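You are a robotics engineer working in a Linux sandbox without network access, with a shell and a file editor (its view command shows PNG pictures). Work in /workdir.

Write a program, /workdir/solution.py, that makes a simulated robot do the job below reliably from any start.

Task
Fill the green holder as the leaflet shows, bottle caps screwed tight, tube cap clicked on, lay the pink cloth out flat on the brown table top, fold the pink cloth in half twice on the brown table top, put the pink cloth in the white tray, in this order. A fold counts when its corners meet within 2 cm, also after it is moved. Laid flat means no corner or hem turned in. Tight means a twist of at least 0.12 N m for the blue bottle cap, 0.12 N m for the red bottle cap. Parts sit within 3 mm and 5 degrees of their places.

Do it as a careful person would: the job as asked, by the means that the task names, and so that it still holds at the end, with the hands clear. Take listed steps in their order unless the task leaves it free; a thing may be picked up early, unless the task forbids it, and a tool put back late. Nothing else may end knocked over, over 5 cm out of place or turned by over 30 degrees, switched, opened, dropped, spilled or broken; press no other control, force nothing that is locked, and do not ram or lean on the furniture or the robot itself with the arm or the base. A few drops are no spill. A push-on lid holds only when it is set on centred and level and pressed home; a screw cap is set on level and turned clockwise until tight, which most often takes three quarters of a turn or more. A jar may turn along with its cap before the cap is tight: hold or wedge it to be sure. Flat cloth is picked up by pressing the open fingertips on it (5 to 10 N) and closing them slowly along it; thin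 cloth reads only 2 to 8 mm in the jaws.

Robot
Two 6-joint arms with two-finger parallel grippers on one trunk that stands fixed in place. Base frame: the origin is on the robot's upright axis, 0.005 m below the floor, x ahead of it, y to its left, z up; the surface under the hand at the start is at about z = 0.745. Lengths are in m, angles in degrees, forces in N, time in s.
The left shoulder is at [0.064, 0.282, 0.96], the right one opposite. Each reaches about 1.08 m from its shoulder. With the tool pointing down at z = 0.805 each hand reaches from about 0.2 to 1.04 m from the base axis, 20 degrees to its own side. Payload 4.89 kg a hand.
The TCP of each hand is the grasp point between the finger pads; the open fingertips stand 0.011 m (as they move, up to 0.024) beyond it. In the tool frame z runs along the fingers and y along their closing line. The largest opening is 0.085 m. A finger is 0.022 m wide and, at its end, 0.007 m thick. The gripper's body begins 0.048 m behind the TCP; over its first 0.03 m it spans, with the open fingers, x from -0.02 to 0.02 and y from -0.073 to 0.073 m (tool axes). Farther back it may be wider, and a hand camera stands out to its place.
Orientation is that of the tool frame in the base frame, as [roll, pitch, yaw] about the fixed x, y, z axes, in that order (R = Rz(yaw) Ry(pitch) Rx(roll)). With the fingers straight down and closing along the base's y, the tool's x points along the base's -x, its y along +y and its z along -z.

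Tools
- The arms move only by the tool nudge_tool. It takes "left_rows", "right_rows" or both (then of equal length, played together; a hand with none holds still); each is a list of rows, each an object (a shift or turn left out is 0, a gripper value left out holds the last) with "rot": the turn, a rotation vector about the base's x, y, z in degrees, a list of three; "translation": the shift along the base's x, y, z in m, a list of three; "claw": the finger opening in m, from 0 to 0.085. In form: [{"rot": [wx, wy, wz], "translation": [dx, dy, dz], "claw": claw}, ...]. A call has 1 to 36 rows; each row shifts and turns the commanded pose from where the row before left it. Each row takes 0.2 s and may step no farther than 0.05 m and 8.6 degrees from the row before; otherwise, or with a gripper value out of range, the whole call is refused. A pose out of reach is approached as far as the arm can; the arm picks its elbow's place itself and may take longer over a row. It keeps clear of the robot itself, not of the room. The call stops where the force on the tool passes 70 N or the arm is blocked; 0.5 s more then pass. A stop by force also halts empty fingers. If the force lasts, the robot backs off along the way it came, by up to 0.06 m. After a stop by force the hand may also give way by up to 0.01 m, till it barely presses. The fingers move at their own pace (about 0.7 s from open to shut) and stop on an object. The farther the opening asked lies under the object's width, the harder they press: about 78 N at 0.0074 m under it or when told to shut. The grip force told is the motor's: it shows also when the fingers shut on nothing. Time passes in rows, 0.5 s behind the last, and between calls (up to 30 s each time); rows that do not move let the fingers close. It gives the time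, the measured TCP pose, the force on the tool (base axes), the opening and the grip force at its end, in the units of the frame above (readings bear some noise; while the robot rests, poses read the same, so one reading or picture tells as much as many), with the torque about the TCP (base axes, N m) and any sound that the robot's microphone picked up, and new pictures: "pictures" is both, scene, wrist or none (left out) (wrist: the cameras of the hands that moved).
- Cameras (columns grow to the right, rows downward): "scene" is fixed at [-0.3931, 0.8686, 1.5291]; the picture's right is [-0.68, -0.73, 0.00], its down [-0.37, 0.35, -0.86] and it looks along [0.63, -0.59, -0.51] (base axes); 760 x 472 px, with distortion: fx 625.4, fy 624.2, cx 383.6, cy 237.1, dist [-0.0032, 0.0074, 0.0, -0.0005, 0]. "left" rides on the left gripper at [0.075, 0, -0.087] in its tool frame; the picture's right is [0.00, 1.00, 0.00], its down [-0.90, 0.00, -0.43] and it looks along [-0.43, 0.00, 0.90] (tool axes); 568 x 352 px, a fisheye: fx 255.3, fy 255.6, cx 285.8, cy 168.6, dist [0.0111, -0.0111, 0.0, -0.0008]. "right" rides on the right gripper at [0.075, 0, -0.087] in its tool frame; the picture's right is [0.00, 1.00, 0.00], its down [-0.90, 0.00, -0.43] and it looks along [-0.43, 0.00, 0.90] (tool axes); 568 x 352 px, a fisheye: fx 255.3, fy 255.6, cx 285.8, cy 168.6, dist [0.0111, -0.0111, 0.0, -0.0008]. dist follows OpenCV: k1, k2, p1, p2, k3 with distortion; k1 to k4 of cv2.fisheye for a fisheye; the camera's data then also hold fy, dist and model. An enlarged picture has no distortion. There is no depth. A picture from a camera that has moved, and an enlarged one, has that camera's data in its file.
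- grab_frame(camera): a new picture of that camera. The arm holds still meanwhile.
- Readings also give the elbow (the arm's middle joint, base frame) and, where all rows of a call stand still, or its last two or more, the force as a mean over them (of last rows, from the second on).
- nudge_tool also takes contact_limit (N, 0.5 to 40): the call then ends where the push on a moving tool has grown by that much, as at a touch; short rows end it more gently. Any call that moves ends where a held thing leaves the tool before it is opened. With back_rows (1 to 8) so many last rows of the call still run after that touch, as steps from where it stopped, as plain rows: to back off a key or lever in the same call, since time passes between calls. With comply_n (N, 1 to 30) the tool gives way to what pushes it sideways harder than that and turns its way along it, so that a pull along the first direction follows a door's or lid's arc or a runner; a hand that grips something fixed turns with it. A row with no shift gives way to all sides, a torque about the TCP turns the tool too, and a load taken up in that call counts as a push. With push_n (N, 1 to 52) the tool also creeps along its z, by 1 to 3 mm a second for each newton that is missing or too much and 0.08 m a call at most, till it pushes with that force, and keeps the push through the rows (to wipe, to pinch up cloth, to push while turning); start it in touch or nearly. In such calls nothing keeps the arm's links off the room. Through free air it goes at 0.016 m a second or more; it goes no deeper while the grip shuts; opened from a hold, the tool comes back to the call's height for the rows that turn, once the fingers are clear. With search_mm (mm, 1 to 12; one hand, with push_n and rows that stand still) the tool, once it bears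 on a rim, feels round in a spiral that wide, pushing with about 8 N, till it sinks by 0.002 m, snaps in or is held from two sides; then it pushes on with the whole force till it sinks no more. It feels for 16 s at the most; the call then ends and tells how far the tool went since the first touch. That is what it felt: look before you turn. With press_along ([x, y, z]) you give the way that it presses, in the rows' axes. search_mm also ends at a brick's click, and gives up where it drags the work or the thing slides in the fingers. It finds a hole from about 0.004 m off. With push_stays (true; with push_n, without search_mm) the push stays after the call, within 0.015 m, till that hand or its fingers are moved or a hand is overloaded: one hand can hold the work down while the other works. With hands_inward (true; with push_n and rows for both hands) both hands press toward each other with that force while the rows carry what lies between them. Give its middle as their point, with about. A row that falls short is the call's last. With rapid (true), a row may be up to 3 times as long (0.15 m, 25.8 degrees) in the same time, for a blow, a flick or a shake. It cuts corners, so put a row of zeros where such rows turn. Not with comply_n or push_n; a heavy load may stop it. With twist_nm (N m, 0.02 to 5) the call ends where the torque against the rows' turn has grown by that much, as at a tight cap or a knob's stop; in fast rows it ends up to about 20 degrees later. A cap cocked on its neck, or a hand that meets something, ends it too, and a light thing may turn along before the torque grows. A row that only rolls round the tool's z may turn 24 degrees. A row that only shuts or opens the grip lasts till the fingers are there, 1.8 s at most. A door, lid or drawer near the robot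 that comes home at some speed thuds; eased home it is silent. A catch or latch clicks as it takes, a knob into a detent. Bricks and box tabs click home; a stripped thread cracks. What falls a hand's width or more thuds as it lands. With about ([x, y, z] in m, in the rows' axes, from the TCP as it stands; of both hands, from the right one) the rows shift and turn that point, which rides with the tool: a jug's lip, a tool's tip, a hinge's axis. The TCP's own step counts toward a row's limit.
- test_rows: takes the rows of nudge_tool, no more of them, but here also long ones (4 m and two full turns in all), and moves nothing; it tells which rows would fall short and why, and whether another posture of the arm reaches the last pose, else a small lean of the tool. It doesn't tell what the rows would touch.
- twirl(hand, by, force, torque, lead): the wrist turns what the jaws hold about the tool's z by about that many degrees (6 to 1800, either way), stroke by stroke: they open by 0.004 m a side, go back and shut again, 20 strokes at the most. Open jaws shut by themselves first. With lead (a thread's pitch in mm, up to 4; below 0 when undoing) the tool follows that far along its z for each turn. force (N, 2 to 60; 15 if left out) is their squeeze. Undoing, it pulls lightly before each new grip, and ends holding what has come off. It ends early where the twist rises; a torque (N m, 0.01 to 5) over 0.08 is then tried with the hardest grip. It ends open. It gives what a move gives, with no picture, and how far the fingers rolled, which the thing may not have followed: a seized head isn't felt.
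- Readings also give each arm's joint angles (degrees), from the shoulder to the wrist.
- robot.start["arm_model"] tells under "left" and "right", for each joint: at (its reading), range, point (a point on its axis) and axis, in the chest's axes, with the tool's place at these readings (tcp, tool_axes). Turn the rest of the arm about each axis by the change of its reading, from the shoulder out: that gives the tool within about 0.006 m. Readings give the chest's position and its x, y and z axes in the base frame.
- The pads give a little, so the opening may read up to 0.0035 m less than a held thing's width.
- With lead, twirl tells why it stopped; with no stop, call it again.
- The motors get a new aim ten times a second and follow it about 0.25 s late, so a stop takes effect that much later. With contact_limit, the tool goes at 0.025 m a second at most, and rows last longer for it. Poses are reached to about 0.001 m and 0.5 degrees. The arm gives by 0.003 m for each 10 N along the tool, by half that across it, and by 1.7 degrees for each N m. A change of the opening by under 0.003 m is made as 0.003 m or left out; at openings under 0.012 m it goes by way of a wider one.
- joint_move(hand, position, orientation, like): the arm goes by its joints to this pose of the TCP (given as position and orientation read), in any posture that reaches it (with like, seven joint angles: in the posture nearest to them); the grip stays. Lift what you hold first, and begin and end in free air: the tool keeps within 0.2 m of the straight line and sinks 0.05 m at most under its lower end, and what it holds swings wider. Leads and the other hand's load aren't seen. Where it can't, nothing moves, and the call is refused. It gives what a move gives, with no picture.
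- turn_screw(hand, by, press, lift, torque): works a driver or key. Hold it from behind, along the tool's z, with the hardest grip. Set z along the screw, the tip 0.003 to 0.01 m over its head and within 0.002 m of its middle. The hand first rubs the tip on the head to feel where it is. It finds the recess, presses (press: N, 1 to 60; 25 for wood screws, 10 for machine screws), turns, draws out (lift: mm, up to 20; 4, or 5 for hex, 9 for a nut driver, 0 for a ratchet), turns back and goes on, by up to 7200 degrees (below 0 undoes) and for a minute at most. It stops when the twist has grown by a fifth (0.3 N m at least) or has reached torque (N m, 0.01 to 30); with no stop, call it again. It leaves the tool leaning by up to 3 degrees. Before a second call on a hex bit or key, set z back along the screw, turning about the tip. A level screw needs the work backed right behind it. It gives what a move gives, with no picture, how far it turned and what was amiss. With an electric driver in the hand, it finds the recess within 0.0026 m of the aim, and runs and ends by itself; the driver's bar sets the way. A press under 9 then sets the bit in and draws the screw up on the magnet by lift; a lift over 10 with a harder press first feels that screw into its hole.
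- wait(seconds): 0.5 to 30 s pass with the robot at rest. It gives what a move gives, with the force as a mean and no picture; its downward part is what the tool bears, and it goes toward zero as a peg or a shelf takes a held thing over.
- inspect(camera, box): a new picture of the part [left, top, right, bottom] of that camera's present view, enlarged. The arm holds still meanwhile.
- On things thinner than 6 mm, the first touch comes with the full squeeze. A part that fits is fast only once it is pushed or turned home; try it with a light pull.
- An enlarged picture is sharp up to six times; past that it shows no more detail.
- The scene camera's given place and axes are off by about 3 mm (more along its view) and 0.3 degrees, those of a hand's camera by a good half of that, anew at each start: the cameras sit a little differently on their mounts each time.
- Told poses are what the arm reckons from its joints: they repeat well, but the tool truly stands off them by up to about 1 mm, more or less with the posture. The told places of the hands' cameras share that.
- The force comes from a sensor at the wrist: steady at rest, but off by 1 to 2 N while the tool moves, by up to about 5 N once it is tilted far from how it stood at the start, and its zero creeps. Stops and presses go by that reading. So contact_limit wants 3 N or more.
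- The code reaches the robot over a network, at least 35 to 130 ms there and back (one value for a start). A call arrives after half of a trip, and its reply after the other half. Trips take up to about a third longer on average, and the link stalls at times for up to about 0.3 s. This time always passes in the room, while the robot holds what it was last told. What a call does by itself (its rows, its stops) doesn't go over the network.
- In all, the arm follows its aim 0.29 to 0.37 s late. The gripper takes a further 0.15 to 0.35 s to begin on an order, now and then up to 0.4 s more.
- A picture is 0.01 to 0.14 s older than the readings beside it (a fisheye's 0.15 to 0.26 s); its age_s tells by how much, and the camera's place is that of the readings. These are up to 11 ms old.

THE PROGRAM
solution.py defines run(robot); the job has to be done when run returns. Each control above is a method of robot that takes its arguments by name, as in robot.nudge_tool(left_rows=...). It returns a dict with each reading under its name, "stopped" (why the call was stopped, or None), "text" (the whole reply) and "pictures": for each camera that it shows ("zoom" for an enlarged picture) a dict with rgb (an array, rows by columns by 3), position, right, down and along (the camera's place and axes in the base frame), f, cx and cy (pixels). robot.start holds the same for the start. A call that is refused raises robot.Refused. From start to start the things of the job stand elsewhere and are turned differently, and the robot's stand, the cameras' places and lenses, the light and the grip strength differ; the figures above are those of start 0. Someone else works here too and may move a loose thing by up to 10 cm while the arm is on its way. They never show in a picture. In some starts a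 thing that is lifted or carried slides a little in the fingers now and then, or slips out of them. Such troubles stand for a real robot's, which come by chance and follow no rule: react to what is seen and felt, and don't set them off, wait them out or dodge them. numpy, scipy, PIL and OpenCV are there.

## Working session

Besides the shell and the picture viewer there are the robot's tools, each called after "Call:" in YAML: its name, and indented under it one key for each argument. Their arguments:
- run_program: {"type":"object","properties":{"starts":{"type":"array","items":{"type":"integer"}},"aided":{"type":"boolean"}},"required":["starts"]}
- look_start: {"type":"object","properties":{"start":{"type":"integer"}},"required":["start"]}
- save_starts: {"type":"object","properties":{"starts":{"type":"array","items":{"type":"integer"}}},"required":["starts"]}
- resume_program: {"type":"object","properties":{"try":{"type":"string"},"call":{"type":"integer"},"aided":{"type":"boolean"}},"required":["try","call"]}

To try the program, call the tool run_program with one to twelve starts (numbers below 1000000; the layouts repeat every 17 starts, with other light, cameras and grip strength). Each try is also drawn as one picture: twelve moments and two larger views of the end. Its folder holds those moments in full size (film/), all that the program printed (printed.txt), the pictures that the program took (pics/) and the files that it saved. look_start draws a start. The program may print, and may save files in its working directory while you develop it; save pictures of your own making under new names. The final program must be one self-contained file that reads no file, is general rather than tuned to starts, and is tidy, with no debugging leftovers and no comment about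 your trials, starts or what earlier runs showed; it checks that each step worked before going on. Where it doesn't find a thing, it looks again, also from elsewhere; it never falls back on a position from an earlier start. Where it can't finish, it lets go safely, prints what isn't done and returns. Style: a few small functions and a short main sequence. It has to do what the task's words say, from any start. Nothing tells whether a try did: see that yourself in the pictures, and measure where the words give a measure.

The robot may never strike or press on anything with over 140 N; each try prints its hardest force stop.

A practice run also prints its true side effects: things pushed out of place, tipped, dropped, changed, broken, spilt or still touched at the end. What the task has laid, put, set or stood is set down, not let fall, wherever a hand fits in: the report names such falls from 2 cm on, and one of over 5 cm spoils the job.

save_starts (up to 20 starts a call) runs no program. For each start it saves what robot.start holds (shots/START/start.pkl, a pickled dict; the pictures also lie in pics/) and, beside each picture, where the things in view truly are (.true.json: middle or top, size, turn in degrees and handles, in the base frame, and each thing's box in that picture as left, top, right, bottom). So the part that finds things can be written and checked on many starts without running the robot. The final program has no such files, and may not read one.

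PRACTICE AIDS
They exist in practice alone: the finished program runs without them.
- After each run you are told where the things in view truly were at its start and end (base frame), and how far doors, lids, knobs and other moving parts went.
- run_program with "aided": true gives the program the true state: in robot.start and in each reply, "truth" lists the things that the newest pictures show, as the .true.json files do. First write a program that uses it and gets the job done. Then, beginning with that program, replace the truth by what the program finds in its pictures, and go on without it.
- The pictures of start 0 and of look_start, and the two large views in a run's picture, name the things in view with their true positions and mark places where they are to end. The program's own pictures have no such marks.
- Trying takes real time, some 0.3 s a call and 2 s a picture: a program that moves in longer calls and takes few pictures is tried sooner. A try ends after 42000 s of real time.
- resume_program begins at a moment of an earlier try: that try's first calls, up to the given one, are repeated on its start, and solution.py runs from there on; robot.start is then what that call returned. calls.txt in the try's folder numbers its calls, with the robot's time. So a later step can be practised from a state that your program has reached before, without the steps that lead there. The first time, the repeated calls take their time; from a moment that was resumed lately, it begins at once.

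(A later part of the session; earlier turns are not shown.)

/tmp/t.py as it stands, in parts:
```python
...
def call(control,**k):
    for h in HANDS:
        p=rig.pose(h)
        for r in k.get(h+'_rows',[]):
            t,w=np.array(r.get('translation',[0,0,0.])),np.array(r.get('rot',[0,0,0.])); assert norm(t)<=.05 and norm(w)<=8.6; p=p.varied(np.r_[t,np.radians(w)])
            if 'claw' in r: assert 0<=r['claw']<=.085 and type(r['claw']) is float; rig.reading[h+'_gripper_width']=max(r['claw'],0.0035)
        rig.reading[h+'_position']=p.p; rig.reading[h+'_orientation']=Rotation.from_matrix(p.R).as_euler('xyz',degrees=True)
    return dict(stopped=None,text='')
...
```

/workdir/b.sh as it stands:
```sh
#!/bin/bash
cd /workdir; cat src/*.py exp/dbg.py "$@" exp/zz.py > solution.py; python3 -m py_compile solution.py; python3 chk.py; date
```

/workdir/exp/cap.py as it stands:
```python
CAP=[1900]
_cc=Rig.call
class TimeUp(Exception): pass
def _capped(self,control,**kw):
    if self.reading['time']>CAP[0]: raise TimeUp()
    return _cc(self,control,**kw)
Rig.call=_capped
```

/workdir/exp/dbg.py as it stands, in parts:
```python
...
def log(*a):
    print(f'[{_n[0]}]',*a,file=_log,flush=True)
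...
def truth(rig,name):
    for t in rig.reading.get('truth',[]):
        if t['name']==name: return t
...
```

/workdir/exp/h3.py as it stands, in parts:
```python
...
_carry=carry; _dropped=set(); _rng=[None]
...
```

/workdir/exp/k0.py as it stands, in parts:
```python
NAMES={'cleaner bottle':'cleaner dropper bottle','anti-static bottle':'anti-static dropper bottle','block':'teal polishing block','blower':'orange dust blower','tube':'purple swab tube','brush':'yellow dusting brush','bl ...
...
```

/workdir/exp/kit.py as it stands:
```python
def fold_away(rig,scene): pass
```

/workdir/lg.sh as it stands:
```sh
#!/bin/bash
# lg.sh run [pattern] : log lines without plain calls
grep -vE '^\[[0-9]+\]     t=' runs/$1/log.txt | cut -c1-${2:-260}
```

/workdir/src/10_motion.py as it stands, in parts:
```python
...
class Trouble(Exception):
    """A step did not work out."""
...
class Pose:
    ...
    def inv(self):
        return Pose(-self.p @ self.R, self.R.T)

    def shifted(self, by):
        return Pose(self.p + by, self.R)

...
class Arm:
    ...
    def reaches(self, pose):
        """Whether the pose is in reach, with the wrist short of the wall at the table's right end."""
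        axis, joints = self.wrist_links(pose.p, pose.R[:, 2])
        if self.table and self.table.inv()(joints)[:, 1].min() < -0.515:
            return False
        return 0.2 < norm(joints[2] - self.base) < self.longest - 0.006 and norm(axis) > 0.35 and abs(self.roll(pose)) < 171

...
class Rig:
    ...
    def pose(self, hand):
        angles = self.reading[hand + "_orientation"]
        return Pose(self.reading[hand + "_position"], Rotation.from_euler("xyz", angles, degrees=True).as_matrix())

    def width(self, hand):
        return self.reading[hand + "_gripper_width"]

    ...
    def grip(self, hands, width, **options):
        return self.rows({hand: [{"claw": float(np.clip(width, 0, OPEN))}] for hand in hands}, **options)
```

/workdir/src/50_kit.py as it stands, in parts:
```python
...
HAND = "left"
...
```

Call:
run_program:
  starts: [173,174,175,176,177,178,179,180,181,182,183,184]
  aided: true

```text
start 173: the program ran to its end; ended at 467 s after 174 calls; force stops 0; side effects: none; picture: runs/105_start173/film.png
truly, at the start (base frame, m): cleaner dropper bottle middle [0.531, 0.426, 0.776], turned -77.0 degrees; anti-static dropper bottle middle [0.576, 0.209, 0.776], turned 166.0 degrees; yellow dusting brush middle [0.51, 0.246, 0.743], turned 108.0 degrees; purple swab tube middle [0.587, 0.093, 0.772], turned 38.0 degrees; orange dust blower middle [0.507, -0.009, 0.782], turned -54.0 degrees; teal polishing block middle [0.456, 0.164, 0.762], turned -180.0 degrees; blue bottle cap middle [0.621, -0.009, 0.747], turned -100.0 degrees; red bottle cap middle [0.574, 0.507, 0.747], turned -122.0 degrees; white tube cap middle [0.539, 0.08, 0.744], turned 7.0 degrees; pink cloth middle [0.717, -0.079, 0.753], its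 own corners [[0.717, -0.016, 0.737], [0.78, -0.111, 0.746], [0.793, -0.164, 0.737], [0.651, -0.083, 0.737]], 26% lying open; brown table top top [0.783, -0.023, 0.736], turned -85.0 degrees; tray top [0.66, -0.364, 0.74], turned -85.0 degrees; white tray middle [0.66, -0.364, 0.746], turned -85.0 degrees
truly, at the end (base frame, m): cleaner dropper bottle middle [0.69, 0.385, 0.78], turned -84.0 degrees; anti-static dropper bottle middle [0.694, 0.338, 0.78], turned -86.0 degrees; yellow dusting brush middle [0.696, 0.305, 0.797], turned 64.0 degrees; purple swab tube middle [0.699, 0.275, 0.776], turned -14.0 degrees; orange dust blower middle [0.703, 0.233, 0.786], turned -76.0 degrees; teal polishing block middle [0.705, 0.186, 0.766], turned -85.0 degrees; blue bottle cap middle [0.69, 0.385, 0.814], turned 27.0 degrees; red bottle cap middle [0.694, 0.338, 0.814], turned -53.0 degrees; white tube cap middle [0.699, 0.275, 0.81], turned -46.0 degrees; pink cloth middle [0.717, -0.079, 0.753], its own corners [[0.717, -0.016, 0.737], [0.78, -0.111, 0.746], [0.793, -0.164, 0.737], [0.651, -0.083, 0.737]], 26% lying open; brown table top top [0.783, -0.023, 0.736], turned -85.0 degrees; tray top [0.66, -0.364, 0.74], turned -85.0 degrees; white tray middle [0.66, -0.364, 0.746], turned -85.0 degrees

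start 174: the program ran to its end; ended at 455 s after 173 calls; force stops 0; side effects: none; picture: runs/105_start174/film.png
truly, at the start (base frame, m): cleaner dropper bottle middle [0.679, 0.454, 0.781], turned -79.0 degrees; anti-static dropper bottle middle [0.707, 0.061, 0.781], turned -43.0 degrees; yellow dusting brush middle [0.598, 0.411, 0.747], turned 85.0 degrees; purple swab tube middle [0.702, 0.197, 0.776], turned -23.0 degrees; orange dust blower middle [0.564, 0.171, 0.786], turned -131.0 degrees; teal polishing block middle [0.58, 0.282, 0.766], turned -173.0 degrees; blue bottle cap middle [0.63, 0.277, 0.752], turned -25.0 degrees; red bottle cap middle [0.529, 0.432, 0.752], turned 18.0 degrees; white tube cap middle [0.661, 0.508, 0.748], turned -117.0 degrees; pink cloth middle [0.854, 0.024, 0.756], its own corners [[0.846, 0.093, 0.741], [0.914, 0.021, 0.741], [0.939, -0.08, 0.741], [0.778, 0.029, 0.741]], 31% lying open; brown table top top [0.858, 0.049, 0.74], turned -86.0 degrees; tray top [0.732, -0.291, 0.744], turned -86.0 degrees; white tray middle [0.732, -0.291, 0.75], turned -86.0 degrees
truly, at the end (base frame, m): cleaner dropper bottle middle [0.768, 0.457, 0.785], turned -88.0 degrees; anti-static dropper bottle middle [0.772, 0.411, 0.785], turned 94.0 degrees; yellow dusting brush middle [0.774, 0.378, 0.802], turned 48.0 degrees; purple swab tube middle [0.776, 0.347, 0.78], turned -93.0 degrees; orange dust blower middle [0.779, 0.304, 0.79], turned -172.0 degrees; teal polishing block middle [0.783, 0.259, 0.77], turned -86.0 degrees; blue bottle cap middle [0.768, 0.457, 0.818], turned 65.0 degrees; red bottle cap middle [0.772, 0.411, 0.818], turned 111.0 degrees; white tube cap middle [0.776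, 0.347, 0.814], turned -66.0 degrees; pink cloth middle [0.854, 0.024, 0.756], its own corners [[0.846, 0.093, 0.741], [0.914, 0.021, 0.741], [0.939, -0.08, 0.741], [0.778, 0.029, 0.741]], 31% lying open; brown table top top [0.858, 0.049, 0.74], turned -86.0 degrees; tray top [0.732, -0.291, 0.744], turned -86.0 degrees; white tray middle [0.732, -0.291, 0.75], turned -86.0 degrees

start 175: the program ran to its end; ended at 452 s after 177 calls; force stops 0; side effects: none; picture: runs/105_start175/film.png
truly, at the start (base frame, m): cleaner dropper bottle middle [0.627, 0.224, 0.79], turned -103.0 degrees; anti-static dropper bottle middle [0.814, 0.061, 0.79], turned 144.0 degrees; yellow dusting brush middle [0.683, 0.193, 0.756], turned 83.0 degrees; purple swab tube middle [0.636, 0.083, 0.785], turned -5.0 degrees; orange dust blower middle [0.741, 0.437, 0.795], turned -173.0 degrees; teal polishing block middle [0.536, 0.228, 0.775], turned 164.0 degrees; blue bottle cap middle [0.587, 0.334, 0.761], turned 125.0 degrees; red bottle cap middle [0.704, 0.309, 0.761], turned 167.0 degrees; white tube cap middle [0.5, 0.098, 0.757], turned -20.0 degrees; pink cloth middle [0.777, -0.052, 0.767], its own corners [[0.792, 0.008, 0.75], [0.838, -0.08, 0.757], [0.817, -0.175, 0.75], [0.727, -0.027, 0.766]], 28% lying open; brown table top top [0.827, -0.087, 0.75], turned -93.0 degrees; tray top [0.662, -0.41, 0.753], turned -93.0 degrees; white tray middle [0.662, -0.41, 0.759], turned -93.0 degrees
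truly, at the end (base frame, m): cleaner dropper bottle middle [0.786, 0.328, 0.794], turned -93.0 degrees; anti-static dropper bottle middle [0.784, 0.283, 0.794], turned -94.0 degrees; yellow dusting brush middle [0.782, 0.249, 0.811], turned 66.0 degrees; purple swab tube middle [0.781, 0.218, 0.79], turned -65.0 degrees; orange dust blower middle [0.779, 0.176, 0.799], turned 108.0 degrees; teal polishing block middle [0.776, 0.13, 0.779], turned 87.0 degrees; blue bottle cap middle [0.786, 0.328, 0.827], turned -149.0 degrees; red bottle cap middle [0.784, 0.283, 0.827], turned -154.0 degrees; white tube cap middle [0.781, 0.218, 0.824], turned -68.0 degrees; pink cloth middle [0.777, -0.052, 0.767], its own corners [[0.792, 0.008, 0.75], [0.838, -0.08, 0.757], [0.817, -0.175, 0.75], [0.727, -0.027, 0.766]], 28% lying open; tray top [0.662, -0.41, 0.753], turned -93.0 degrees; white tray middle [0.662, -0.41, 0.759], turned -93.0 degrees

start 176: the program ran to its end; ended at 467 s after 173 calls; force stops 0; side effects: none; picture: runs/105_start176/film.png
truly, at the start (base frame, m): cleaner dropper bottle middle [0.67, 0.203, 0.782], turned 97.0 degrees; anti-static dropper bottle middle [0.816, 0.439, 0.782], turned -89.0 degrees; yellow dusting brush middle [0.547, 0.352, 0.749], turned 97.0 degrees; purple swab tube middle [0.564, 0.139, 0.778], turned 50.0 degrees; orange dust blower middle [0.686, 0.34, 0.788], turned -91.0 degrees; teal polishing block middle [0.764, 0.09, 0.768], turned 157.0 degrees; blue bottle cap middle [0.662, 0.407, 0.753], turned 69.0 degrees; red bottle cap middle [0.668, 0.279, 0.753], turned 72.0 degrees; white tube cap middle [0.581, 0.185, 0.75], turned 121.0 degrees; pink cloth middle [0.791, -0.087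, 0.758], its own corners [[0.814, -0.033, 0.742], [0.85, -0.124, 0.742], [0.829, -0.207, 0.742], [0.733, -0.062, 0.744]], 29% lying open; brown table top top [0.805, -0.058, 0.742], turned -96.0 degrees; tray top [0.62, -0.369, 0.746], turned -96.0 degrees; white tray middle [0.62, -0.369, 0.752], turned -96.0 degrees; wiping kit leaflet middle [0.976, 0.233, 0.874], turned -87.0 degrees
truly, at the end (base frame, m): cleaner dropper bottle middle [0.791, 0.359, 0.786], turned -98.0 degrees; anti-static dropper bottle middle [0.786, 0.314, 0.786], turned -99.0 degrees; yellow dusting brush middle [0.781, 0.28, 0.803], turned 53.0 degrees; purple swab tube middle [0.779, 0.25, 0.782], turned -15.0 degrees; orange dust blower middle [0.774, 0.209, 0.792], turned -37.0 degrees; teal polishing block middle [0.768, 0.162, 0.772], turned 84.0 degrees; blue bottle cap middle [0.791, 0.359, 0.819], turned 159.0 degrees; red bottle cap middle [0.786, 0.314, 0.819], turned 125.0 degrees; white tube cap middle [0.779, 0.25, 0.816], turned 54.0 degrees; pink cloth middle [0.791, -0.087, 0.758], its own corners [[0.814, -0.033, 0.742], [0.85, -0.124, 0.742], [0.829, -0.207, 0.742], [0.733, -0.062, 0.744]], 29% lying open; brown table top top [0.805, -0.058, 0.742], turned -96.0 degrees; tray top [0.62, -0.369, 0.746], turned -96.0 degrees; white tray middle [0.62, -0.369, 0.752], turned -96.0 degrees

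start 177: the program ran to its end; ended at 503 s after 190 calls; force stops 0; side effects: none; picture: runs/105_start177/film.png
truly, at the start (base frame, m): cleaner dropper bottle middle [0.802, 0.005, 0.777], turned 20.0 degrees; anti-static dropper bottle middle [0.735, 0.085, 0.777], turned -100.0 degrees; yellow dusting brush middle [0.544, 0.223, 0.744], turned 90.0 degrees; purple swab tube middle [0.691, 0.259, 0.773], turned 140.0 degrees; orange dust blower middle [0.704, 0.453, 0.783], turned 63.0 degrees; teal polishing block middle [0.553, 0.08, 0.763], turned 152.0 degrees; blue bottle cap middle [0.569, 0.339, 0.748], turned 88.0 degrees; red bottle cap middle [0.616, 0.304, 0.748], turned 95.0 degrees; white tube cap middle [0.708, 0.137, 0.745], turned 24.0 degrees; pink cloth middle [0.729, -0.089, 0.755], its own corners [[0.739, -0.032, 0.738], [0.792, -0.121, 0.742], [0.794, -0.203, 0.738], [0.667, -0.07, 0.738]], 30% lying open; brown table top top [0.824, -0.085, 0.737], turned -89.0 degrees; tray top [0.678, -0.416, 0.741], turned -89.0 degrees; white tray middle [0.678, -0.416, 0.747], turned -89.0 degrees
truly, at the end (base frame, m): cleaner dropper bottle middle [0.76, 0.327, 0.781], turned 91.0 degrees; anti-static dropper bottle middle [0.76, 0.282, 0.781], turned -89.0 degrees; yellow dusting brush middle [0.76, 0.248, 0.799], turned 46.0 degrees; purple swab tube middle [0.761, 0.218, 0.777], turned 68.0 degrees; orange dust blower middle [0.761, 0.176, 0.787], turned -12.0 degrees; teal polishing block middle [0.762, 0.129, 0.767], turned 90.0 degrees; blue bottle cap middle [0.76, 0.327, 0.815], turned 164.0 degrees; red bottle cap middle [0.76, 0.282, 0.815], turned 11.0 degrees; white tube cap middle [0.761, 0.218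, 0.811], turned -46.0 degrees; pink cloth middle [0.729, -0.089, 0.755], its own corners [[0.739, -0.032, 0.738], [0.792, -0.121, 0.742], [0.794, -0.203, 0.738], [0.667, -0.07, 0.738]], 30% lying open; brown table top top [0.824, -0.085, 0.737], turned -89.0 degrees; tray top [0.678, -0.416, 0.741], turned -89.0 degrees; white tray middle [0.678, -0.416, 0.747], turned -89.0 degrees
Trying again: the brush is no longer where it was

start 178: the program ran to its end; ended at 512 s after 183 calls; force stops 0; side effects: none; picture: runs/105_start178/film.png
truly, at the start (base frame, m): cleaner dropper bottle middle [0.732, 0.073, 0.774], turned -70.0 degrees; anti-static dropper bottle middle [0.767, 0.514, 0.774], turned -53.0 degrees; yellow dusting brush middle [0.629, 0.345, 0.74], turned 110.0 degrees; purple swab tube middle [0.772, 0.319, 0.769], turned 56.0 degrees; orange dust blower middle [0.867, 0.062, 0.779], turned -68.0 degrees; teal polishing block middle [0.673, 0.159, 0.759], turned 173.0 degrees; blue bottle cap middle [0.819, 0.449, 0.745], turned -14.0 degrees; red bottle cap middle [0.721, 0.384, 0.745], turned -108.0 degrees; white tube cap middle [0.751, 0.208, 0.741], turned 5.0 degrees; pink cloth middle [0.871, -0.082, 0.751], its own corners [[0.851, -0.016, 0.734], [0.937, -0.081, 0.738], [0.973, -0.179, 0.734], [0.787, -0.094, 0.734]], 32% lying open; brown table top top [0.953, -0.02, 0.733], turned -87.0 degrees; tray top [0.821, -0.358, 0.737], turned -87.0 degrees
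truly, at the end (base frame, m): cleaner dropper bottle middle [0.871, 0.389, 0.778], turned 93.0 degrees; anti-static dropper bottle middle [0.874, 0.343, 0.778], turned 93.0 degrees; yellow dusting brush middle [0.876, 0.309, 0.795], turned 48.0 degrees; purple swab tube middle [0.878, 0.279, 0.773], turned -13.0 degrees; orange dust blower middle [0.88, 0.236, 0.783], turned -110.0 degrees; teal polishing block middle [0.881, 0.19, 0.763], turned -87.0 degrees; blue bottle cap middle [0.871, 0.389, 0.811], turned -158.0 degrees; red bottle cap middle [0.874, 0.343, 0.811], turned -19.0 degrees; white tube cap middle [0.878, 0.279, 0.807], turned 84.0 degrees; pink cloth middle [0.871, -0.082, 0.751], its own corners [[0.851, -0.016, 0.734], [0.937, -0.081, 0.738], [0.973, -0.179, 0.734], [0.787, -0.094, 0.734]], 32% lying open; brown table top top [0.953, -0.02, 0.733], turned -87.0 degrees; tray top [0.821, -0.358, 0.737], turned -87.0 degrees; white tray middle [0.821, -0.358, 0.743], turned -87.0 degrees
Trying again: the tube cap is not in the jaws

start 179: the program ran to its end; ended at 467 s after 173 calls; force stops 0; side effects: none; picture: runs/105_start179/film.png
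truly, at the start (base frame, m): cleaner dropper bottle middle [0.747, 0.419, 0.78], turned -9.0 degrees; anti-static dropper bottle middle [0.708, -0.035, 0.78], turned -110.0 degrees; yellow dusting brush middle [0.616, 0.288, 0.747], turned 83.0 degrees; purple swab tube middle [0.669, 0.287, 0.776], turned -21.0 degrees; orange dust blower middle [0.718, 0.117, 0.786], turned 32.0 degrees; teal polishing block middle [0.606, 0.001, 0.766], turned 171.0 degrees; blue bottle cap middle [0.552, 0.187, 0.751], turned 135.0 degrees; red bottle cap middle [0.559, 0.089, 0.751], turned -127.0 degrees; white tube cap middle [0.567, 0.242, 0.748], turned 156.0 degrees; pink cloth middle [0.675, -0.144, 0.756], its own corners [[0.695, -0.084, 0.741], [0.73, -0.184, 0.743], [0.711, -0.27, 0.741], [0.617, -0.116, 0.741]], 30% lying open; brown table top top [0.806, -0.131, 0.74], turned -95.0 degrees; tray top [0.628, -0.446, 0.744], turned -95.0 degrees; white tray middle [0.628, -0.446, 0.75], turned -95.0 degrees
truly, at the end (base frame, m): cleaner dropper bottle middle [0.784, 0.286, 0.784], turned 83.0 degrees; anti-static dropper bottle middle [0.78, 0.24, 0.784], turned 85.0 degrees; yellow dusting brush middle [0.776, 0.206, 0.801], turned 40.0 degrees; purple swab tube middle [0.774, 0.177, 0.78], turned -100.0 degrees; orange dust blower middle [0.77, 0.133, 0.79], turned -34.0 degrees; teal polishing block middle [0.766, 0.087, 0.77], turned -95.0 degrees; blue bottle cap middle [0.784, 0.286, 0.818], turned -124.0 degrees; red bottle cap middle [0.78, 0.24, 0.818], turned -18.0 degrees; white tube cap middle [0.774, 0.177, 0.814], turned 60.0 degrees; pink cloth middle [0.674, -0.144, 0.756], its own corners [[0.695, -0.084, 0.741], [0.729, -0.184, 0.742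], [0.711, -0.27, 0.741], [0.617, -0.115, 0.741]], 30% lying open; brown table top top [0.806, -0.131, 0.74], turned -95.0 degrees; tray top [0.628, -0.446, 0.744], turned -95.0 degrees; white tray middle [0.628, -0.446, 0.75], turned -95.0 degrees

start 180: the program ran to its end; ended at 456 s after 173 calls; force stops 0; side effects: none; picture: runs/105_start180/film.png
truly, at the start (base frame, m): cleaner dropper bottle middle [0.646, 0.278, 0.777], turned -122.0 degrees; anti-static dropper bottle middle [0.571, 0.332, 0.777], turned -171.0 degrees; yellow dusting brush middle [0.522, 0.293, 0.744], turned 90.0 degrees; purple swab tube middle [0.527, 0.206, 0.773], turned 81.0 degrees; orange dust blower middle [0.648, -0.017, 0.783], turned -34.0 degrees; teal polishing block middle [0.588, 0.444, 0.763], turned 143.0 degrees; blue bottle cap middle [0.576, 0.174, 0.748], turned -175.0 degrees; red bottle cap middle [0.555, 0.037, 0.748], turned -148.0 degrees; white tube cap middle [0.656, 0.124, 0.745], turned 1.0 degrees; pink cloth middle [0.658, -0.137, 0.753], its own corners [[0.667, -0.08, 0.738], [0.727, -0.158, 0.738], [0.715, -0.253, 0.738], [0.602, -0.123, 0.742]], 29% lying open; brown table top top [0.774, -0.081, 0.737], turned -93.0 degrees; tray top [0.607, -0.403, 0.741], turned -93.0 degrees; white tray middle [0.607, -0.403, 0.747], turned -93.0 degrees
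truly, at the end (base frame, m): cleaner dropper bottle middle [0.734, 0.335, 0.781], turned -95.0 degrees; anti-static dropper bottle middle [0.732, 0.289, 0.781], turned -93.0 degrees; yellow dusting brush middle [0.73, 0.255, 0.798], turned 102.0 degrees; purple swab tube middle [0.729, 0.225, 0.777], turned 5.0 degrees; orange dust blower middle [0.726, 0.183, 0.787], turned -66.0 degrees; teal polishing block middle [0.724, 0.136, 0.767], turned 87.0 degrees; blue bottle cap middle [0.734, 0.335, 0.815], turned -74.0 degrees; red bottle cap middle [0.732, 0.289, 0.815], turned -37.0 degrees; white tube cap middle [0.729, 0.225, 0.811], turned 85.0 degrees; pink cloth middle [0.658, -0.137, 0.753], its own corners [[0.667, -0.08, 0.738], [0.727, -0.158, 0.738], [0.715, -0.253, 0.738], [0.602, -0.123, 0.742]], 29% lying open; tray top [0.607, -0.403, 0.741], turned -93.0 degrees; white tray middle [0.607, -0.403, 0.747], turned -93.0 degrees

start 181: the program ran to its end; ended at 466 s after 173 calls; force stops 0; side effects: none; picture: runs/105_start181/film.png
truly, at the start (base frame, m): cleaner dropper bottle middle [0.575, 0.297, 0.771], turned 47.0 degrees; anti-static dropper bottle middle [0.669, 0.069, 0.771], turned 106.0 degrees; yellow dusting brush middle [0.49, 0.291, 0.737], turned 91.0 degrees; purple swab tube middle [0.583, 0.4, 0.766], turned -93.0 degrees; orange dust blower middle [0.547, 0.033, 0.776], turned 87.0 degrees; teal polishing block middle [0.6, 0.236, 0.756], turned -120.0 degrees; blue bottle cap middle [0.538, 0.136, 0.742], turned -5.0 degrees; red bottle cap middle [0.539, 0.199, 0.742], turned -71.0 degrees; white tube cap middle [0.464, 0.171, 0.738], turned 103.0 degrees; pink cloth middle [0.728,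 -0.08, 0.745], its own corners [[0.729, -0.019, 0.731], [0.794, -0.095, 0.731], [0.805, -0.187, 0.731], [0.666, -0.075, 0.733]], 31% lying open; brown table top top [0.776, -0.091, 0.73], turned -92.0 degrees; tray top [0.614, -0.415, 0.734], turned -92.0 degrees; wiping kit leaflet middle [0.903, 0.244, 0.863], turned -87.0 degrees; white tray middle [0.614, -0.415, 0.74], turned -92.0 degrees
truly, at the end (base frame, m): cleaner dropper bottle middle [0.732, 0.323, 0.775], turned 87.0 degrees; anti-static dropper bottle middle [0.73, 0.277, 0.775], turned -93.0 degrees; yellow dusting brush middle [0.73, 0.243, 0.792], turned 56.0 degrees; purple swab tube middle [0.728, 0.214, 0.771], turned -176.0 degrees; orange dust blower middle [0.726, 0.172, 0.78], turned 55.0 degrees; teal polishing block middle [0.724, 0.125, 0.76], turned -92.0 degrees; blue bottle cap middle [0.732, 0.323, 0.808], turned 92.0 degrees; red bottle cap middle [0.73, 0.277, 0.808], turned 15.0 degrees; white tube cap middle [0.728, 0.214, 0.805], turned 43.0 degrees; pink cloth middle [0.728, -0.08, 0.745], its own corners [[0.729, -0.019, 0.731], [0.794, -0.095, 0.731], [0.805, -0.187, 0.731], [0.666, -0.075, 0.733]], 31% lying open; tray top [0.614, -0.415, 0.734], turned -92.0 degrees; white tray middle [0.614, -0.415, 0.74], turned -92.0 degrees

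start 182: the program ran to its end; ended at 456 s after 173 calls; force stops 0; side effects: none; picture: runs/105_start182/film.png
truly, at the start (base frame, m): cleaner dropper bottle middle [0.769, 0.109, 0.788], turned -34.0 degrees; anti-static dropper bottle middle [0.75, 0.439, 0.788], turned 174.0 degrees; yellow dusting brush middle [0.568, 0.337, 0.754], turned 75.0 degrees; purple swab tube middle [0.714, 0.111, 0.783], turned 170.0 degrees; orange dust blower middle [0.735, 0.334, 0.793], turned -18.0 degrees; teal polishing block middle [0.599, 0.222, 0.773], turned 3.0 degrees; blue bottle cap middle [0.736, 0.19, 0.759], turned 40.0 degrees; red bottle cap middle [0.656, 0.212, 0.759], turned 46.0 degrees; white tube cap middle [0.661, 0.285, 0.755], turned -150.0 degrees; pink cloth middle [0.787, -0.061, 0.762], its own corners [[0.78, 0.01, 0.748], [0.856, -0.033, 0.748], [0.888, -0.177, 0.748], [0.653, -0.083, 0.748]], 39% lying open; brown table top top [0.887, -0.047, 0.747], turned -87.0 degrees; tray top [0.754, -0.385, 0.751], turned -87.0 degrees; wiping kit leaflet middle [1.039, 0.153, 0.88], turned -97.0 degrees
truly, at the end (base frame, m): cleaner dropper bottle middle [0.805, 0.362, 0.792], turned 92.0 degrees; anti-static dropper bottle middle [0.807, 0.316, 0.792], turned 91.0 degrees; yellow dusting brush middle [0.809, 0.281, 0.809], turned 108.0 degrees; purple swab tube middle [0.811, 0.252, 0.787], turned 117.0 degrees; orange dust blower middle [0.813, 0.21, 0.797], turned -75.0 degrees; teal polishing block middle [0.815, 0.163, 0.777], turned 93.0 degrees; blue bottle cap middle [0.805, 0.362, 0.825], turned 151.0 degrees; red bottle cap middle [0.807, 0.316, 0.825], turned -37.0 degrees; white tube cap middle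 [0.811, 0.252, 0.821], turned 125.0 degrees; pink cloth middle [0.787, -0.061, 0.762], its own corners [[0.78, 0.01, 0.748], [0.856, -0.033, 0.748], [0.888, -0.177, 0.748], [0.653, -0.083, 0.748]], 39% lying open; brown table top top [0.887, -0.047, 0.747], turned -87.0 degrees; tray top [0.754, -0.385, 0.751], turned -87.0 degrees; white tray middle [0.754, -0.385, 0.757], turned -87.0 degrees

start 183: the program ran to its end; ended at 450 s after 175 calls; force stops 0; side effects: none; picture: runs/105_start183/film.png
truly, at the start (base frame, m): cleaner dropper bottle middle [0.604, 0.261, 0.789], turned -149.0 degrees; anti-static dropper bottle middle [0.672, 0.325, 0.789], turned -177.0 degrees; yellow dusting brush middle [0.598, 0.366, 0.756], turned 97.0 degrees; purple swab tube middle [0.551, 0.219, 0.785], turned 72.0 degrees; orange dust blower middle [0.752, 0.045, 0.795], turned 166.0 degrees; teal polishing block middle [0.63, 0.173, 0.775], turned 75.0 degrees; blue bottle cap middle [0.599, 0.01, 0.76], turned -170.0 degrees; red bottle cap middle [0.693, 0.416, 0.76], turned -81.0 degrees; white tube cap middle [0.687, 0.188, 0.757], turned -20.0 degrees; pink cloth middle [0.757, -0.096, 0.766], its own corners [[0.779, -0.035, 0.75], [0.811, -0.138, 0.753], [0.783, -0.221, 0.75], [0.697, -0.072, 0.75]], 27% lying open; brown table top top [0.813, -0.1, 0.749], turned -90.0 degrees; tray top [0.661, -0.429, 0.753], turned -90.0 degrees; white tray middle [0.661, -0.429, 0.759], turned -90.0 degrees; wiping kit leaflet middle [0.98, -0.019, 0.881], turned -74.0 degrees
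truly, at the end (base frame, m): cleaner dropper bottle middle [0.755, 0.313, 0.793], turned -92.0 degrees; anti-static dropper bottle middle [0.755, 0.268, 0.793], turned 88.0 degrees; yellow dusting brush middle [0.756, 0.234, 0.81], turned 60.0 degrees; purple swab tube middle [0.755, 0.203, 0.789], turned -2.0 degrees; orange dust blower middle [0.755, 0.161, 0.799], turned 119.0 degrees; teal polishing block middle [0.755, 0.114, 0.779], turned 90.0 degrees; blue bottle cap middle [0.755, 0.313, 0.827], turned -55.0 degrees; red bottle cap middle [0.755, 0.268, 0.827], turned 174.0 degrees; white tube cap middle [0.755, 0.203, 0.823], turned -93.0 degrees; pink cloth middle [0.757, -0.096, 0.766], its own corners [[0.779, -0.035, 0.75], [0.811, -0.138, 0.753], [0.783, -0.221, 0.75], [0.697, -0.072, 0.75]], 27% lying open; brown table top top [0.813, -0.1, 0.749], turned -90.0 degrees; tray top [0.661, -0.429, 0.753], turned -90.0 degrees; white tray middle [0.661, -0.429, 0.759], turned -90.0 degrees

start 184: the program ran to its end; ended at 466 s after 177 calls; force stops 0; side effects: none; picture: runs/105_start184/film.png
truly, at the start (base frame, m): cleaner dropper bottle middle [0.619, 0.508, 0.786], turned 59.0 degrees; anti-static dropper bottle middle [0.697, 0.406, 0.786], turned 92.0 degrees; yellow dusting brush middle [0.568, 0.371, 0.753], turned 107.0 degrees; purple swab tube middle [0.497, 0.381, 0.782], turned 69.0 degrees; orange dust blower middle [0.684, 0.078, 0.792], turned 140.0 degrees; teal polishing block middle [0.511, 0.284, 0.772], turned 13.0 degrees; blue bottle cap middle [0.647, 0.384, 0.757], turned 97.0 degrees; red bottle cap middle [0.618, 0.139, 0.757], turned 165.0 degrees; white tube cap middle [0.55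, 0.503, 0.754], turned -125.0 degrees; pink cloth middle [0.754, 0.008, 0.762], its own corners [[0.783, 0.059, 0.747], [0.782, -0.06, 0.75], [0.778, -0.106, 0.747], [0.695, 0.048, 0.748]], 27% lying open; brown table top top [0.858, 0.023, 0.746], turned -84.0 degrees; tray top [0.743, -0.321, 0.75], turned -84.0 degrees; white tray middle [0.743, -0.321, 0.756], turned -84.0 degrees
truly, at the end (base frame, m): cleaner dropper bottle middle [0.757, 0.428, 0.79], turned 95.0 degrees; anti-static dropper bottle middle [0.761, 0.382, 0.79], turned 97.0 degrees; yellow dusting brush middle [0.765, 0.348, 0.807], turned 66.0 degrees; purple swab tube middle [0.768, 0.318, 0.786], turned -13.0 degrees; orange dust blower middle [0.772, 0.275, 0.796], turned 100.0 degrees; teal polishing block middle [0.776, 0.229, 0.776], turned 96.0 degrees; blue bottle cap middle [0.757, 0.428, 0.824], turned -170.0 degrees; red bottle cap middle [0.761, 0.382, 0.824], turned -79.0 degrees; white tube cap middle [0.768, 0.318, 0.82], turned 139.0 degrees; pink cloth middle [0.754, 0.008, 0.762], its own corners [[0.783, 0.059, 0.747], [0.782, -0.06, 0.75], [0.778, -0.106, 0.747], [0.695, 0.048, 0.748]], 27% lying open; brown table top top [0.858, 0.023, 0.746], turned -84.0 degrees; tray top [0.743, -0.321, 0.75], turned -84.0 degrees; white tray middle [0.743, -0.321, 0.756], turned -84.0 degrees
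```

```bash
cd /workdir; ./lg.sh 105_start178 170 | grep -B4 -A5 PRINT; grep -B4 PRINT runs/105_start178/log.txt | cut -c1-200; grep -h "twirl" runs/105*/log.txt | sed -E "s/.*g[0-9.]+ \[//" | cut -c1-260 | sort | uniq -c | sort -rn | head -8; grep -c search_mm runs/105*/log.txt | tr '\n' ' '
```

```text
[117] TOP 0.1
[119]   SCENE v 23 block:0.99 blower:0.62L tube c:1.00
[119] PLAN tube cap [751.1, 207.2, 732.5] z[0.0, 0.0, 1.0] yaw-1.7 w0.023 o0.041 take [751.1, 207.2, 759.8] z[0.0, 0.0, -1.0] yaw178.3 0.0454 put [876.9, 278.8, 825.8] z[
[121]   FIT tube cap v 24 1.00 d [0.1 0.6 0. ] [ 0.   0.  -0.3]
[124] PRINT Trying again: the tube cap is not in the jaws
[127]   SCENE v 25 block:0.99 blower:0.61L tube c:1.00
[129]   SCENE v 26 block:0.80 blower:0.49L tube c:0.90
[129] PLAN tube cap [829.1, 201.7, 732.5] z[0.0, 0.0, 1.0] yaw-2.6 w0.023 o0.041 take [829.1, 201.7, 759.8] z[0.0, 0.0, -1.0] yaw177.4 0.0079 put [876.9, 278.8, 825.8] z[
[131]   FIT tube cap v 27 1.00 d [0.2 0.4 0. ] [ 0.   0.  -0.7]
[136] SEAT tube cap [0.5 0.1 1.3] F [ 0.4 -0.4  0.8]
[121]   FIT tube cap v 24 1.00 d [0.1 0.6 0. ] [ 0.   0.  -0.3]
[122]     t=385.9 w=346 nudge  l:[0.7517, 0.2086, 0.7842] [179.8, 0.1, 178.3] F[0.6, 0.2, -0.4] T[-0.01, 0.08, 0.02] w0.0406 g0.0 
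[123]     t=387.7 w=347 nudge {'contact_limit': 5} l:[0.7505, 0.2074, 0.7596] [-179.5, -0.1, 177.8] F[0.5, 0.8, -0.1] T[-0.07, 0.06, 0.03] w0.0406 g0.1 
[124]     t=389.3 w=348 nudge  l:[0.7505, 0.2074, 0.7596] [-179.5, -0.1, 177.8] F[0.3, 0.5, 0.1] T[-0.03, 0.03, 0.03] w0.0189 g0.1 
[124] PRINT Trying again: the tube cap is not in the jaws
      3 'fingers rolled: 729.0', 'strokes: 6', 'stopped: the twist at the wrist rose to the torque asked for']
      2 'fingers rolled: 736.0', 'strokes: 6', 'stopped: the twist at the wrist rose to the torque asked for']
      2 'fingers rolled: 735.0', 'strokes: 6', 'stopped: the twist at the wrist rose to the torque asked for']
      2 'fingers rolled: 733.0', 'strokes: 6', 'stopped: the twist at the wrist rose to the torque asked for']
      2 'fingers rolled: 718.0', 'strokes: 6', 'stopped: the twist at the wrist rose to the torque asked for']
      2 'fingers rolled: 707.0', 'strokes: 6', 'stopped: the twist at the wrist rose to the torque asked for']
      2 'fingers rolled: 706.0', 'strokes: 6', 'stopped: the twist at the wrist rose to the torque asked for']
      2 'fingers rolled: 705.0', 'strokes: 6', 'stopped: the twist at the wrist rose to the torque asked for']
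runs/105_start173/log.txt:1 runs/105_start174/log.txt:0 runs/105_start175/log.txt:0 runs/105_start176/log.txt:0 runs/105_start177/log.txt:0 runs/105_start178/log.txt:0 runs/105_start179/log.txt:0 runs/105_start180/log.txt:0 runs/105_start181/log.txt:0 runs/105_start182/log.txt:0 runs/105_start183/log.txt:0 runs/105_start184/log.txt:0 
```

```bash
cd /workdir; cat exp/h3.py ds.sh
```

```text
# practice only: let each thing go once on its way, to exercise the recovery
_carry=carry; _dropped=set(); _rng=[None]
def carry(rig,scene,thing,goal):
    if thing.name in _dropped or _rng[0].random()<.25: return _carry(rig,scene,thing,goal)
    _dropped.add(thing.name); f=rig.follow; u=_rng[0].uniform(.3,1.05)
    rig.follow=lambda paths,**k: f({h:p[:max(2,int(len(p)*u))] for h,p in paths.items()},**k)
    try: _carry(rig,scene,thing,goal)
    finally: del rig.follow
    rig.grip([HAND],rig.width(HAND)+.012); rig.call('wait',seconds=1); rig.call('grab_frame',camera='left')
    t=truth(rig,NAMES[thing.name]); log('DROP',thing.name,round(u,2),scene.table.inv()(thing.middle).round(3),'->',t and (scene.table.inv()(t['centre']).round(3),t['tilt']))
    raise Trouble('practice drop')
def run(robot):
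    global LEAFLET_ORDER
    rig=Rig(robot); _rng[0]=np.random.default_rng(int(abs(robot.start['left_position'][0])*1e4)); scene=find_scene(rig)
    try: fill_holder(rig,scene)
    except Trouble as t: print('FAILED',t)
    put_down(rig,scene)
_pr=lambda *a,**k: None
def print(*a,**k):
    if k: k['file'].write(' '.join(map(str,a))+'\n'); k['file'].flush()
    else: log('PRINT',*a)
#!/bin/bash
for d in runs/$1*; do r=${d#runs/}; echo "== $r"; ./lg.sh $r 200 | grep -E "DROP|PRINT|>> (seek|unc|drag|plan)|ASKEW|CRASH|Error" | grep -v 'practice drop' | sed -E 's/DROP (.*) [01]\.[0-9]+ \[.*-> \(array\(/DROP \1 /; s/Trying again: //; s/ z\[/ [/; s/ yaw[-0-9.]*//; s/>> plan_aside/ASIDE/' | cut -c1-130 | awk '/DROP/{printf "\n  "} {printf "%s ; ", $0} END{print ""}'; done
```

```bash
cd /workdir && cat > exp/h4.py <<'EOF'
# practice only: let things go once over the holder's back edge, to exercise the recovery
def carry(rig,scene,thing,goal):
    if thing.name in _dropped or _rng[0].random()<.35: return _carry(rig,scene,thing,goal)
    _dropped.add(thing.name)
    to=goal.shifted(scene.table.R[:,0]*_rng[0].uniform(.028,.05))
    if not rig.arm[HAND].reaches(to@thing.pose.inv()@rig.pose(HAND)): return _carry(rig,scene,thing,goal)
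    _carry(rig,scene,thing,to)
    rig.grip([HAND],rig.width(HAND)+.012); rig.call('wait',seconds=1); rig.call('grab_frame',camera='left')
    t=truth(rig,NAMES[thing.name]); log('DROP',thing.name,1.0,scene.table.inv()(thing.middle).round(3),'->',t and (scene.table.inv()(t['centre']).round(3),t['tilt']))
    raise Trouble('practice drop')
EOF
./b.sh exp/k0.py exp/c0.py exp/h1.py exp/cap.py exp/h3.py exp/h4.py
```

```text
UNDEF {'corners', 'z'}
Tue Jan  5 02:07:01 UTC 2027
```

Call:
run_program:
  starts: [177,180,182,184]
  aided: true

```text
start 177: the program ran to its end; ended at 951 s after 359 calls; force stops 0; side effects: none; picture: runs/106_start177/film.png
truly, at the start (base frame, m): cleaner dropper bottle middle [0.802, 0.005, 0.777], turned 20.0 degrees; anti-static dropper bottle middle [0.735, 0.085, 0.777], turned -100.0 degrees; yellow dusting brush middle [0.544, 0.223, 0.744], turned 90.0 degrees; purple swab tube middle [0.691, 0.259, 0.773], turned 140.0 degrees; orange dust blower middle [0.704, 0.453, 0.783], turned 63.0 degrees; teal polishing block middle [0.553, 0.08, 0.763], turned 152.0 degrees; blue bottle cap middle [0.569, 0.339, 0.748], turned 88.0 degrees; red bottle cap middle [0.616, 0.304, 0.748], turned 95.0 degrees; white tube cap middle [0.708, 0.137, 0.745], turned 24.0 degrees; pink cloth middle [0.729, -0.089, 0.755], its own corners [[0.739, -0.032, 0.738], [0.792, -0.121, 0.742], [0.794, -0.203, 0.738], [0.667, -0.07, 0.738]], 30% lying open; brown table top top [0.824, -0.085, 0.737], turned -89.0 degrees; tray top [0.678, -0.416, 0.741], turned -89.0 degrees; white tray middle [0.678, -0.416, 0.747], turned -89.0 degrees
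truly, at the end (base frame, m): cleaner dropper bottle middle [0.76, 0.328, 0.781], turned 91.0 degrees; anti-static dropper bottle middle [0.76, 0.281, 0.781], turned 91.0 degrees; yellow dusting brush middle [0.761, 0.248, 0.799], turned 12.0 degrees; purple swab tube middle [0.761, 0.218, 0.777], turned 68.0 degrees; orange dust blower middle [0.761, 0.176, 0.787], turned -68.0 degrees; teal polishing block middle [0.761, 0.129, 0.767], turned 90.0 degrees; blue bottle cap middle [0.76, 0.328, 0.815], turned 63.0 degrees; red bottle cap middle [0.76, 0.281, 0.815], turned -16.0 degrees; white tube cap middle [0.761, 0.218, 0.811], turned -48.0 degrees; pink cloth middle [0.729, -0.089, 0.755], its own corners [[0.739, -0.032, 0.738], [0.792, -0.121, 0.742], [0.794, -0.203, 0.738], [0.667, -0.07, 0.738]], 30% lying open; brown table top top [0.824, -0.085, 0.737], turned -89.0 degrees; tray top [0.678, -0.416, 0.741], turned -89.0 degrees; white tray middle [0.678, -0.416, 0.747], turned -89.0 degrees

start 180: the program ran to its end; ended at 641 s after 244 calls; force stops 0; side effects: none; picture: runs/106_start180/film.png
truly, at the start (base frame, m): cleaner dropper bottle middle [0.646, 0.278, 0.777], turned -122.0 degrees; anti-static dropper bottle middle [0.571, 0.332, 0.777], turned -171.0 degrees; yellow dusting brush middle [0.522, 0.293, 0.744], turned 90.0 degrees; purple swab tube middle [0.527, 0.206, 0.773], turned 81.0 degrees; orange dust blower middle [0.648, -0.017, 0.783], turned -34.0 degrees; teal polishing block middle [0.588, 0.444, 0.763], turned 143.0 degrees; blue bottle cap middle [0.576, 0.174, 0.748], turned -175.0 degrees; red bottle cap middle [0.555, 0.037, 0.748], turned -148.0 degrees; white tube cap middle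 [0.656, 0.124, 0.745], turned 1.0 degrees; pink cloth middle [0.658, -0.137, 0.753], its own corners [[0.667, -0.08, 0.738], [0.727, -0.158, 0.738], [0.715, -0.253, 0.738], [0.602, -0.123, 0.742]], 29% lying open; brown table top top [0.774, -0.081, 0.737], turned -93.0 degrees; tray top [0.607, -0.403, 0.741], turned -93.0 degrees; white tray middle [0.607, -0.403, 0.747], turned -93.0 degrees
truly, at the end (base frame, m): cleaner dropper bottle middle [0.734, 0.335, 0.781], turned -95.0 degrees; anti-static dropper bottle middle [0.732, 0.289, 0.781], turned -93.0 degrees; yellow dusting brush middle [0.73, 0.254, 0.798], turned 161.0 degrees; purple swab tube middle [0.795, 0.188, 0.748], turned -11.0 degrees; orange dust blower middle [0.648, -0.017, 0.783], turned -34.0 degrees; teal polishing block middle [0.588, 0.444, 0.763], turned 143.0 degrees; blue bottle cap middle [0.734, 0.335, 0.815], turned -71.0 degrees; red bottle cap middle [0.732, 0.289, 0.815], turned -140.0 degrees; white tube cap middle [0.657, 0.132, 0.745], turned 3.0 degrees; pink cloth middle [0.658, -0.136, 0.753], its own corners [[0.667, -0.08, 0.738], [0.727, -0.158, 0.738], [0.714, -0.253, 0.738], [0.597, -0.12, 0.743]], 29% lying open; tray top [0.607, -0.403, 0.741], turned -93.0 degrees; white tray middle [0.607, -0.403, 0.747], turned -93.0 degrees

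start 182: the program ran to its end; ended at 805 s after 348 calls; force stops 0; side effects: none; picture: runs/106_start182/film.png
truly, at the start (base frame, m): cleaner dropper bottle middle [0.769, 0.109, 0.788], turned -34.0 degrees; anti-static dropper bottle middle [0.75, 0.439, 0.788], turned 174.0 degrees; yellow dusting brush middle [0.568, 0.337, 0.754], turned 75.0 degrees; purple swab tube middle [0.714, 0.111, 0.783], turned 170.0 degrees; orange dust blower middle [0.735, 0.334, 0.793], turned -18.0 degrees; teal polishing block middle [0.599, 0.222, 0.773], turned 3.0 degrees; blue bottle cap middle [0.736, 0.19, 0.759], turned 40.0 degrees; red bottle cap middle [0.656, 0.212, 0.759], turned 46.0 degrees; white tube cap middle [0.661, 0.285, 0.755], turned -150.0 degrees; pink cloth middle [0.787, -0.061, 0.762], its own corners [[0.78, 0.01, 0.748], [0.856, -0.033, 0.748], [0.888, -0.177, 0.748], [0.653, -0.083, 0.748]], 39% lying open; brown table top top [0.887, -0.047, 0.747], turned -87.0 degrees; tray top [0.754, -0.385, 0.751], turned -87.0 degrees; wiping kit leaflet middle [1.039, 0.153, 0.88], turned -97.0 degrees
truly, at the end (base frame, m): cleaner dropper bottle middle [0.805, 0.362, 0.792], turned 92.0 degrees; anti-static dropper bottle middle [0.807, 0.316, 0.792], turned -88.0 degrees; yellow dusting brush middle [0.809, 0.281, 0.809], turned 109.0 degrees; purple swab tube middle [0.811, 0.252, 0.787], turned -7.0 degrees; orange dust blower middle [0.813, 0.21, 0.797], turned -83.0 degrees; teal polishing block middle [0.815, 0.163, 0.777], turned -87.0 degrees; blue bottle cap middle [0.805, 0.362, 0.825], turned 146.0 degrees; red bottle cap middle [0.807, 0.316, 0.825], turned 60.0 degrees; white tube cap middle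 [0.811, 0.252, 0.821], turned 104.0 degrees; pink cloth middle [0.787, -0.061, 0.762], its own corners [[0.78, 0.01, 0.748], [0.856, -0.033, 0.748], [0.888, -0.177, 0.748], [0.653, -0.083, 0.748]], 39% lying open; brown table top top [0.887, -0.047, 0.747], turned -87.0 degrees; tray top [0.754, -0.385, 0.751], turned -87.0 degrees; white tray middle [0.754, -0.385, 0.757], turned -87.0 degrees

start 184: the program ran to its end; ended at 742 s after 295 calls; force stops 1, the hardest at 74 N; side effects: none; picture: runs/106_start184/film.png
truly, at the start (base frame, m): cleaner dropper bottle middle [0.619, 0.508, 0.786], turned 59.0 degrees; anti-static dropper bottle middle [0.697, 0.406, 0.786], turned 92.0 degrees; yellow dusting brush middle [0.568, 0.371, 0.753], turned 107.0 degrees; purple swab tube middle [0.497, 0.381, 0.782], turned 69.0 degrees; orange dust blower middle [0.684, 0.078, 0.792], turned 140.0 degrees; teal polishing block middle [0.511, 0.284, 0.772], turned 13.0 degrees; blue bottle cap middle [0.647, 0.384, 0.757], turned 97.0 degrees; red bottle cap middle [0.618, 0.139, 0.757], turned 165.0 degrees; white tube cap middle [0.55, 0.503, 0.754], turned -125.0 degrees; pink cloth middle [0.754, 0.008, 0.762], its own corners [[0.783, 0.059, 0.747], [0.782, -0.06, 0.75], [0.778, -0.106, 0.747], [0.695, 0.048, 0.748]], 27% lying open; brown table top top [0.858, 0.023, 0.746], turned -84.0 degrees; tray top [0.743, -0.321, 0.75], turned -84.0 degrees; white tray middle [0.743, -0.321, 0.756], turned -84.0 degrees
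truly, at the end (base frame, m): cleaner dropper bottle middle [0.756, 0.426, 0.79], turned 96.0 degrees; anti-static dropper bottle middle [0.633, 0.486, 0.761], turned 180.0 degrees; yellow dusting brush middle [0.568, 0.371, 0.753], turned 107.0 degrees; purple swab tube middle [0.497, 0.381, 0.782], turned 69.0 degrees; orange dust blower middle [0.684, 0.078, 0.792], turned 140.0 degrees; teal polishing block middle [0.511, 0.284, 0.772], turned 13.0 degrees; blue bottle cap middle [0.756, 0.426, 0.824], turned -80.0 degrees; red bottle cap middle [0.667, 0.486, 0.761], turned 90.0 degrees; white tube cap middle [0.55, 0.503, 0.754], turned -125.0 degrees; pink cloth middle [0.754, 0.008, 0.762], its own corners [[0.783, 0.059, 0.747], [0.782, -0.06, 0.75], [0.778, -0.106, 0.747], [0.695, 0.048, 0.748]], 27% lying open; brown table top top [0.858, 0.023, 0.746], turned -84.0 degrees; tray top [0.743, -0.321, 0.75], turned -84.0 degrees; white tray middle [0.743, -0.321, 0.756], turned -84.0 degrees
```

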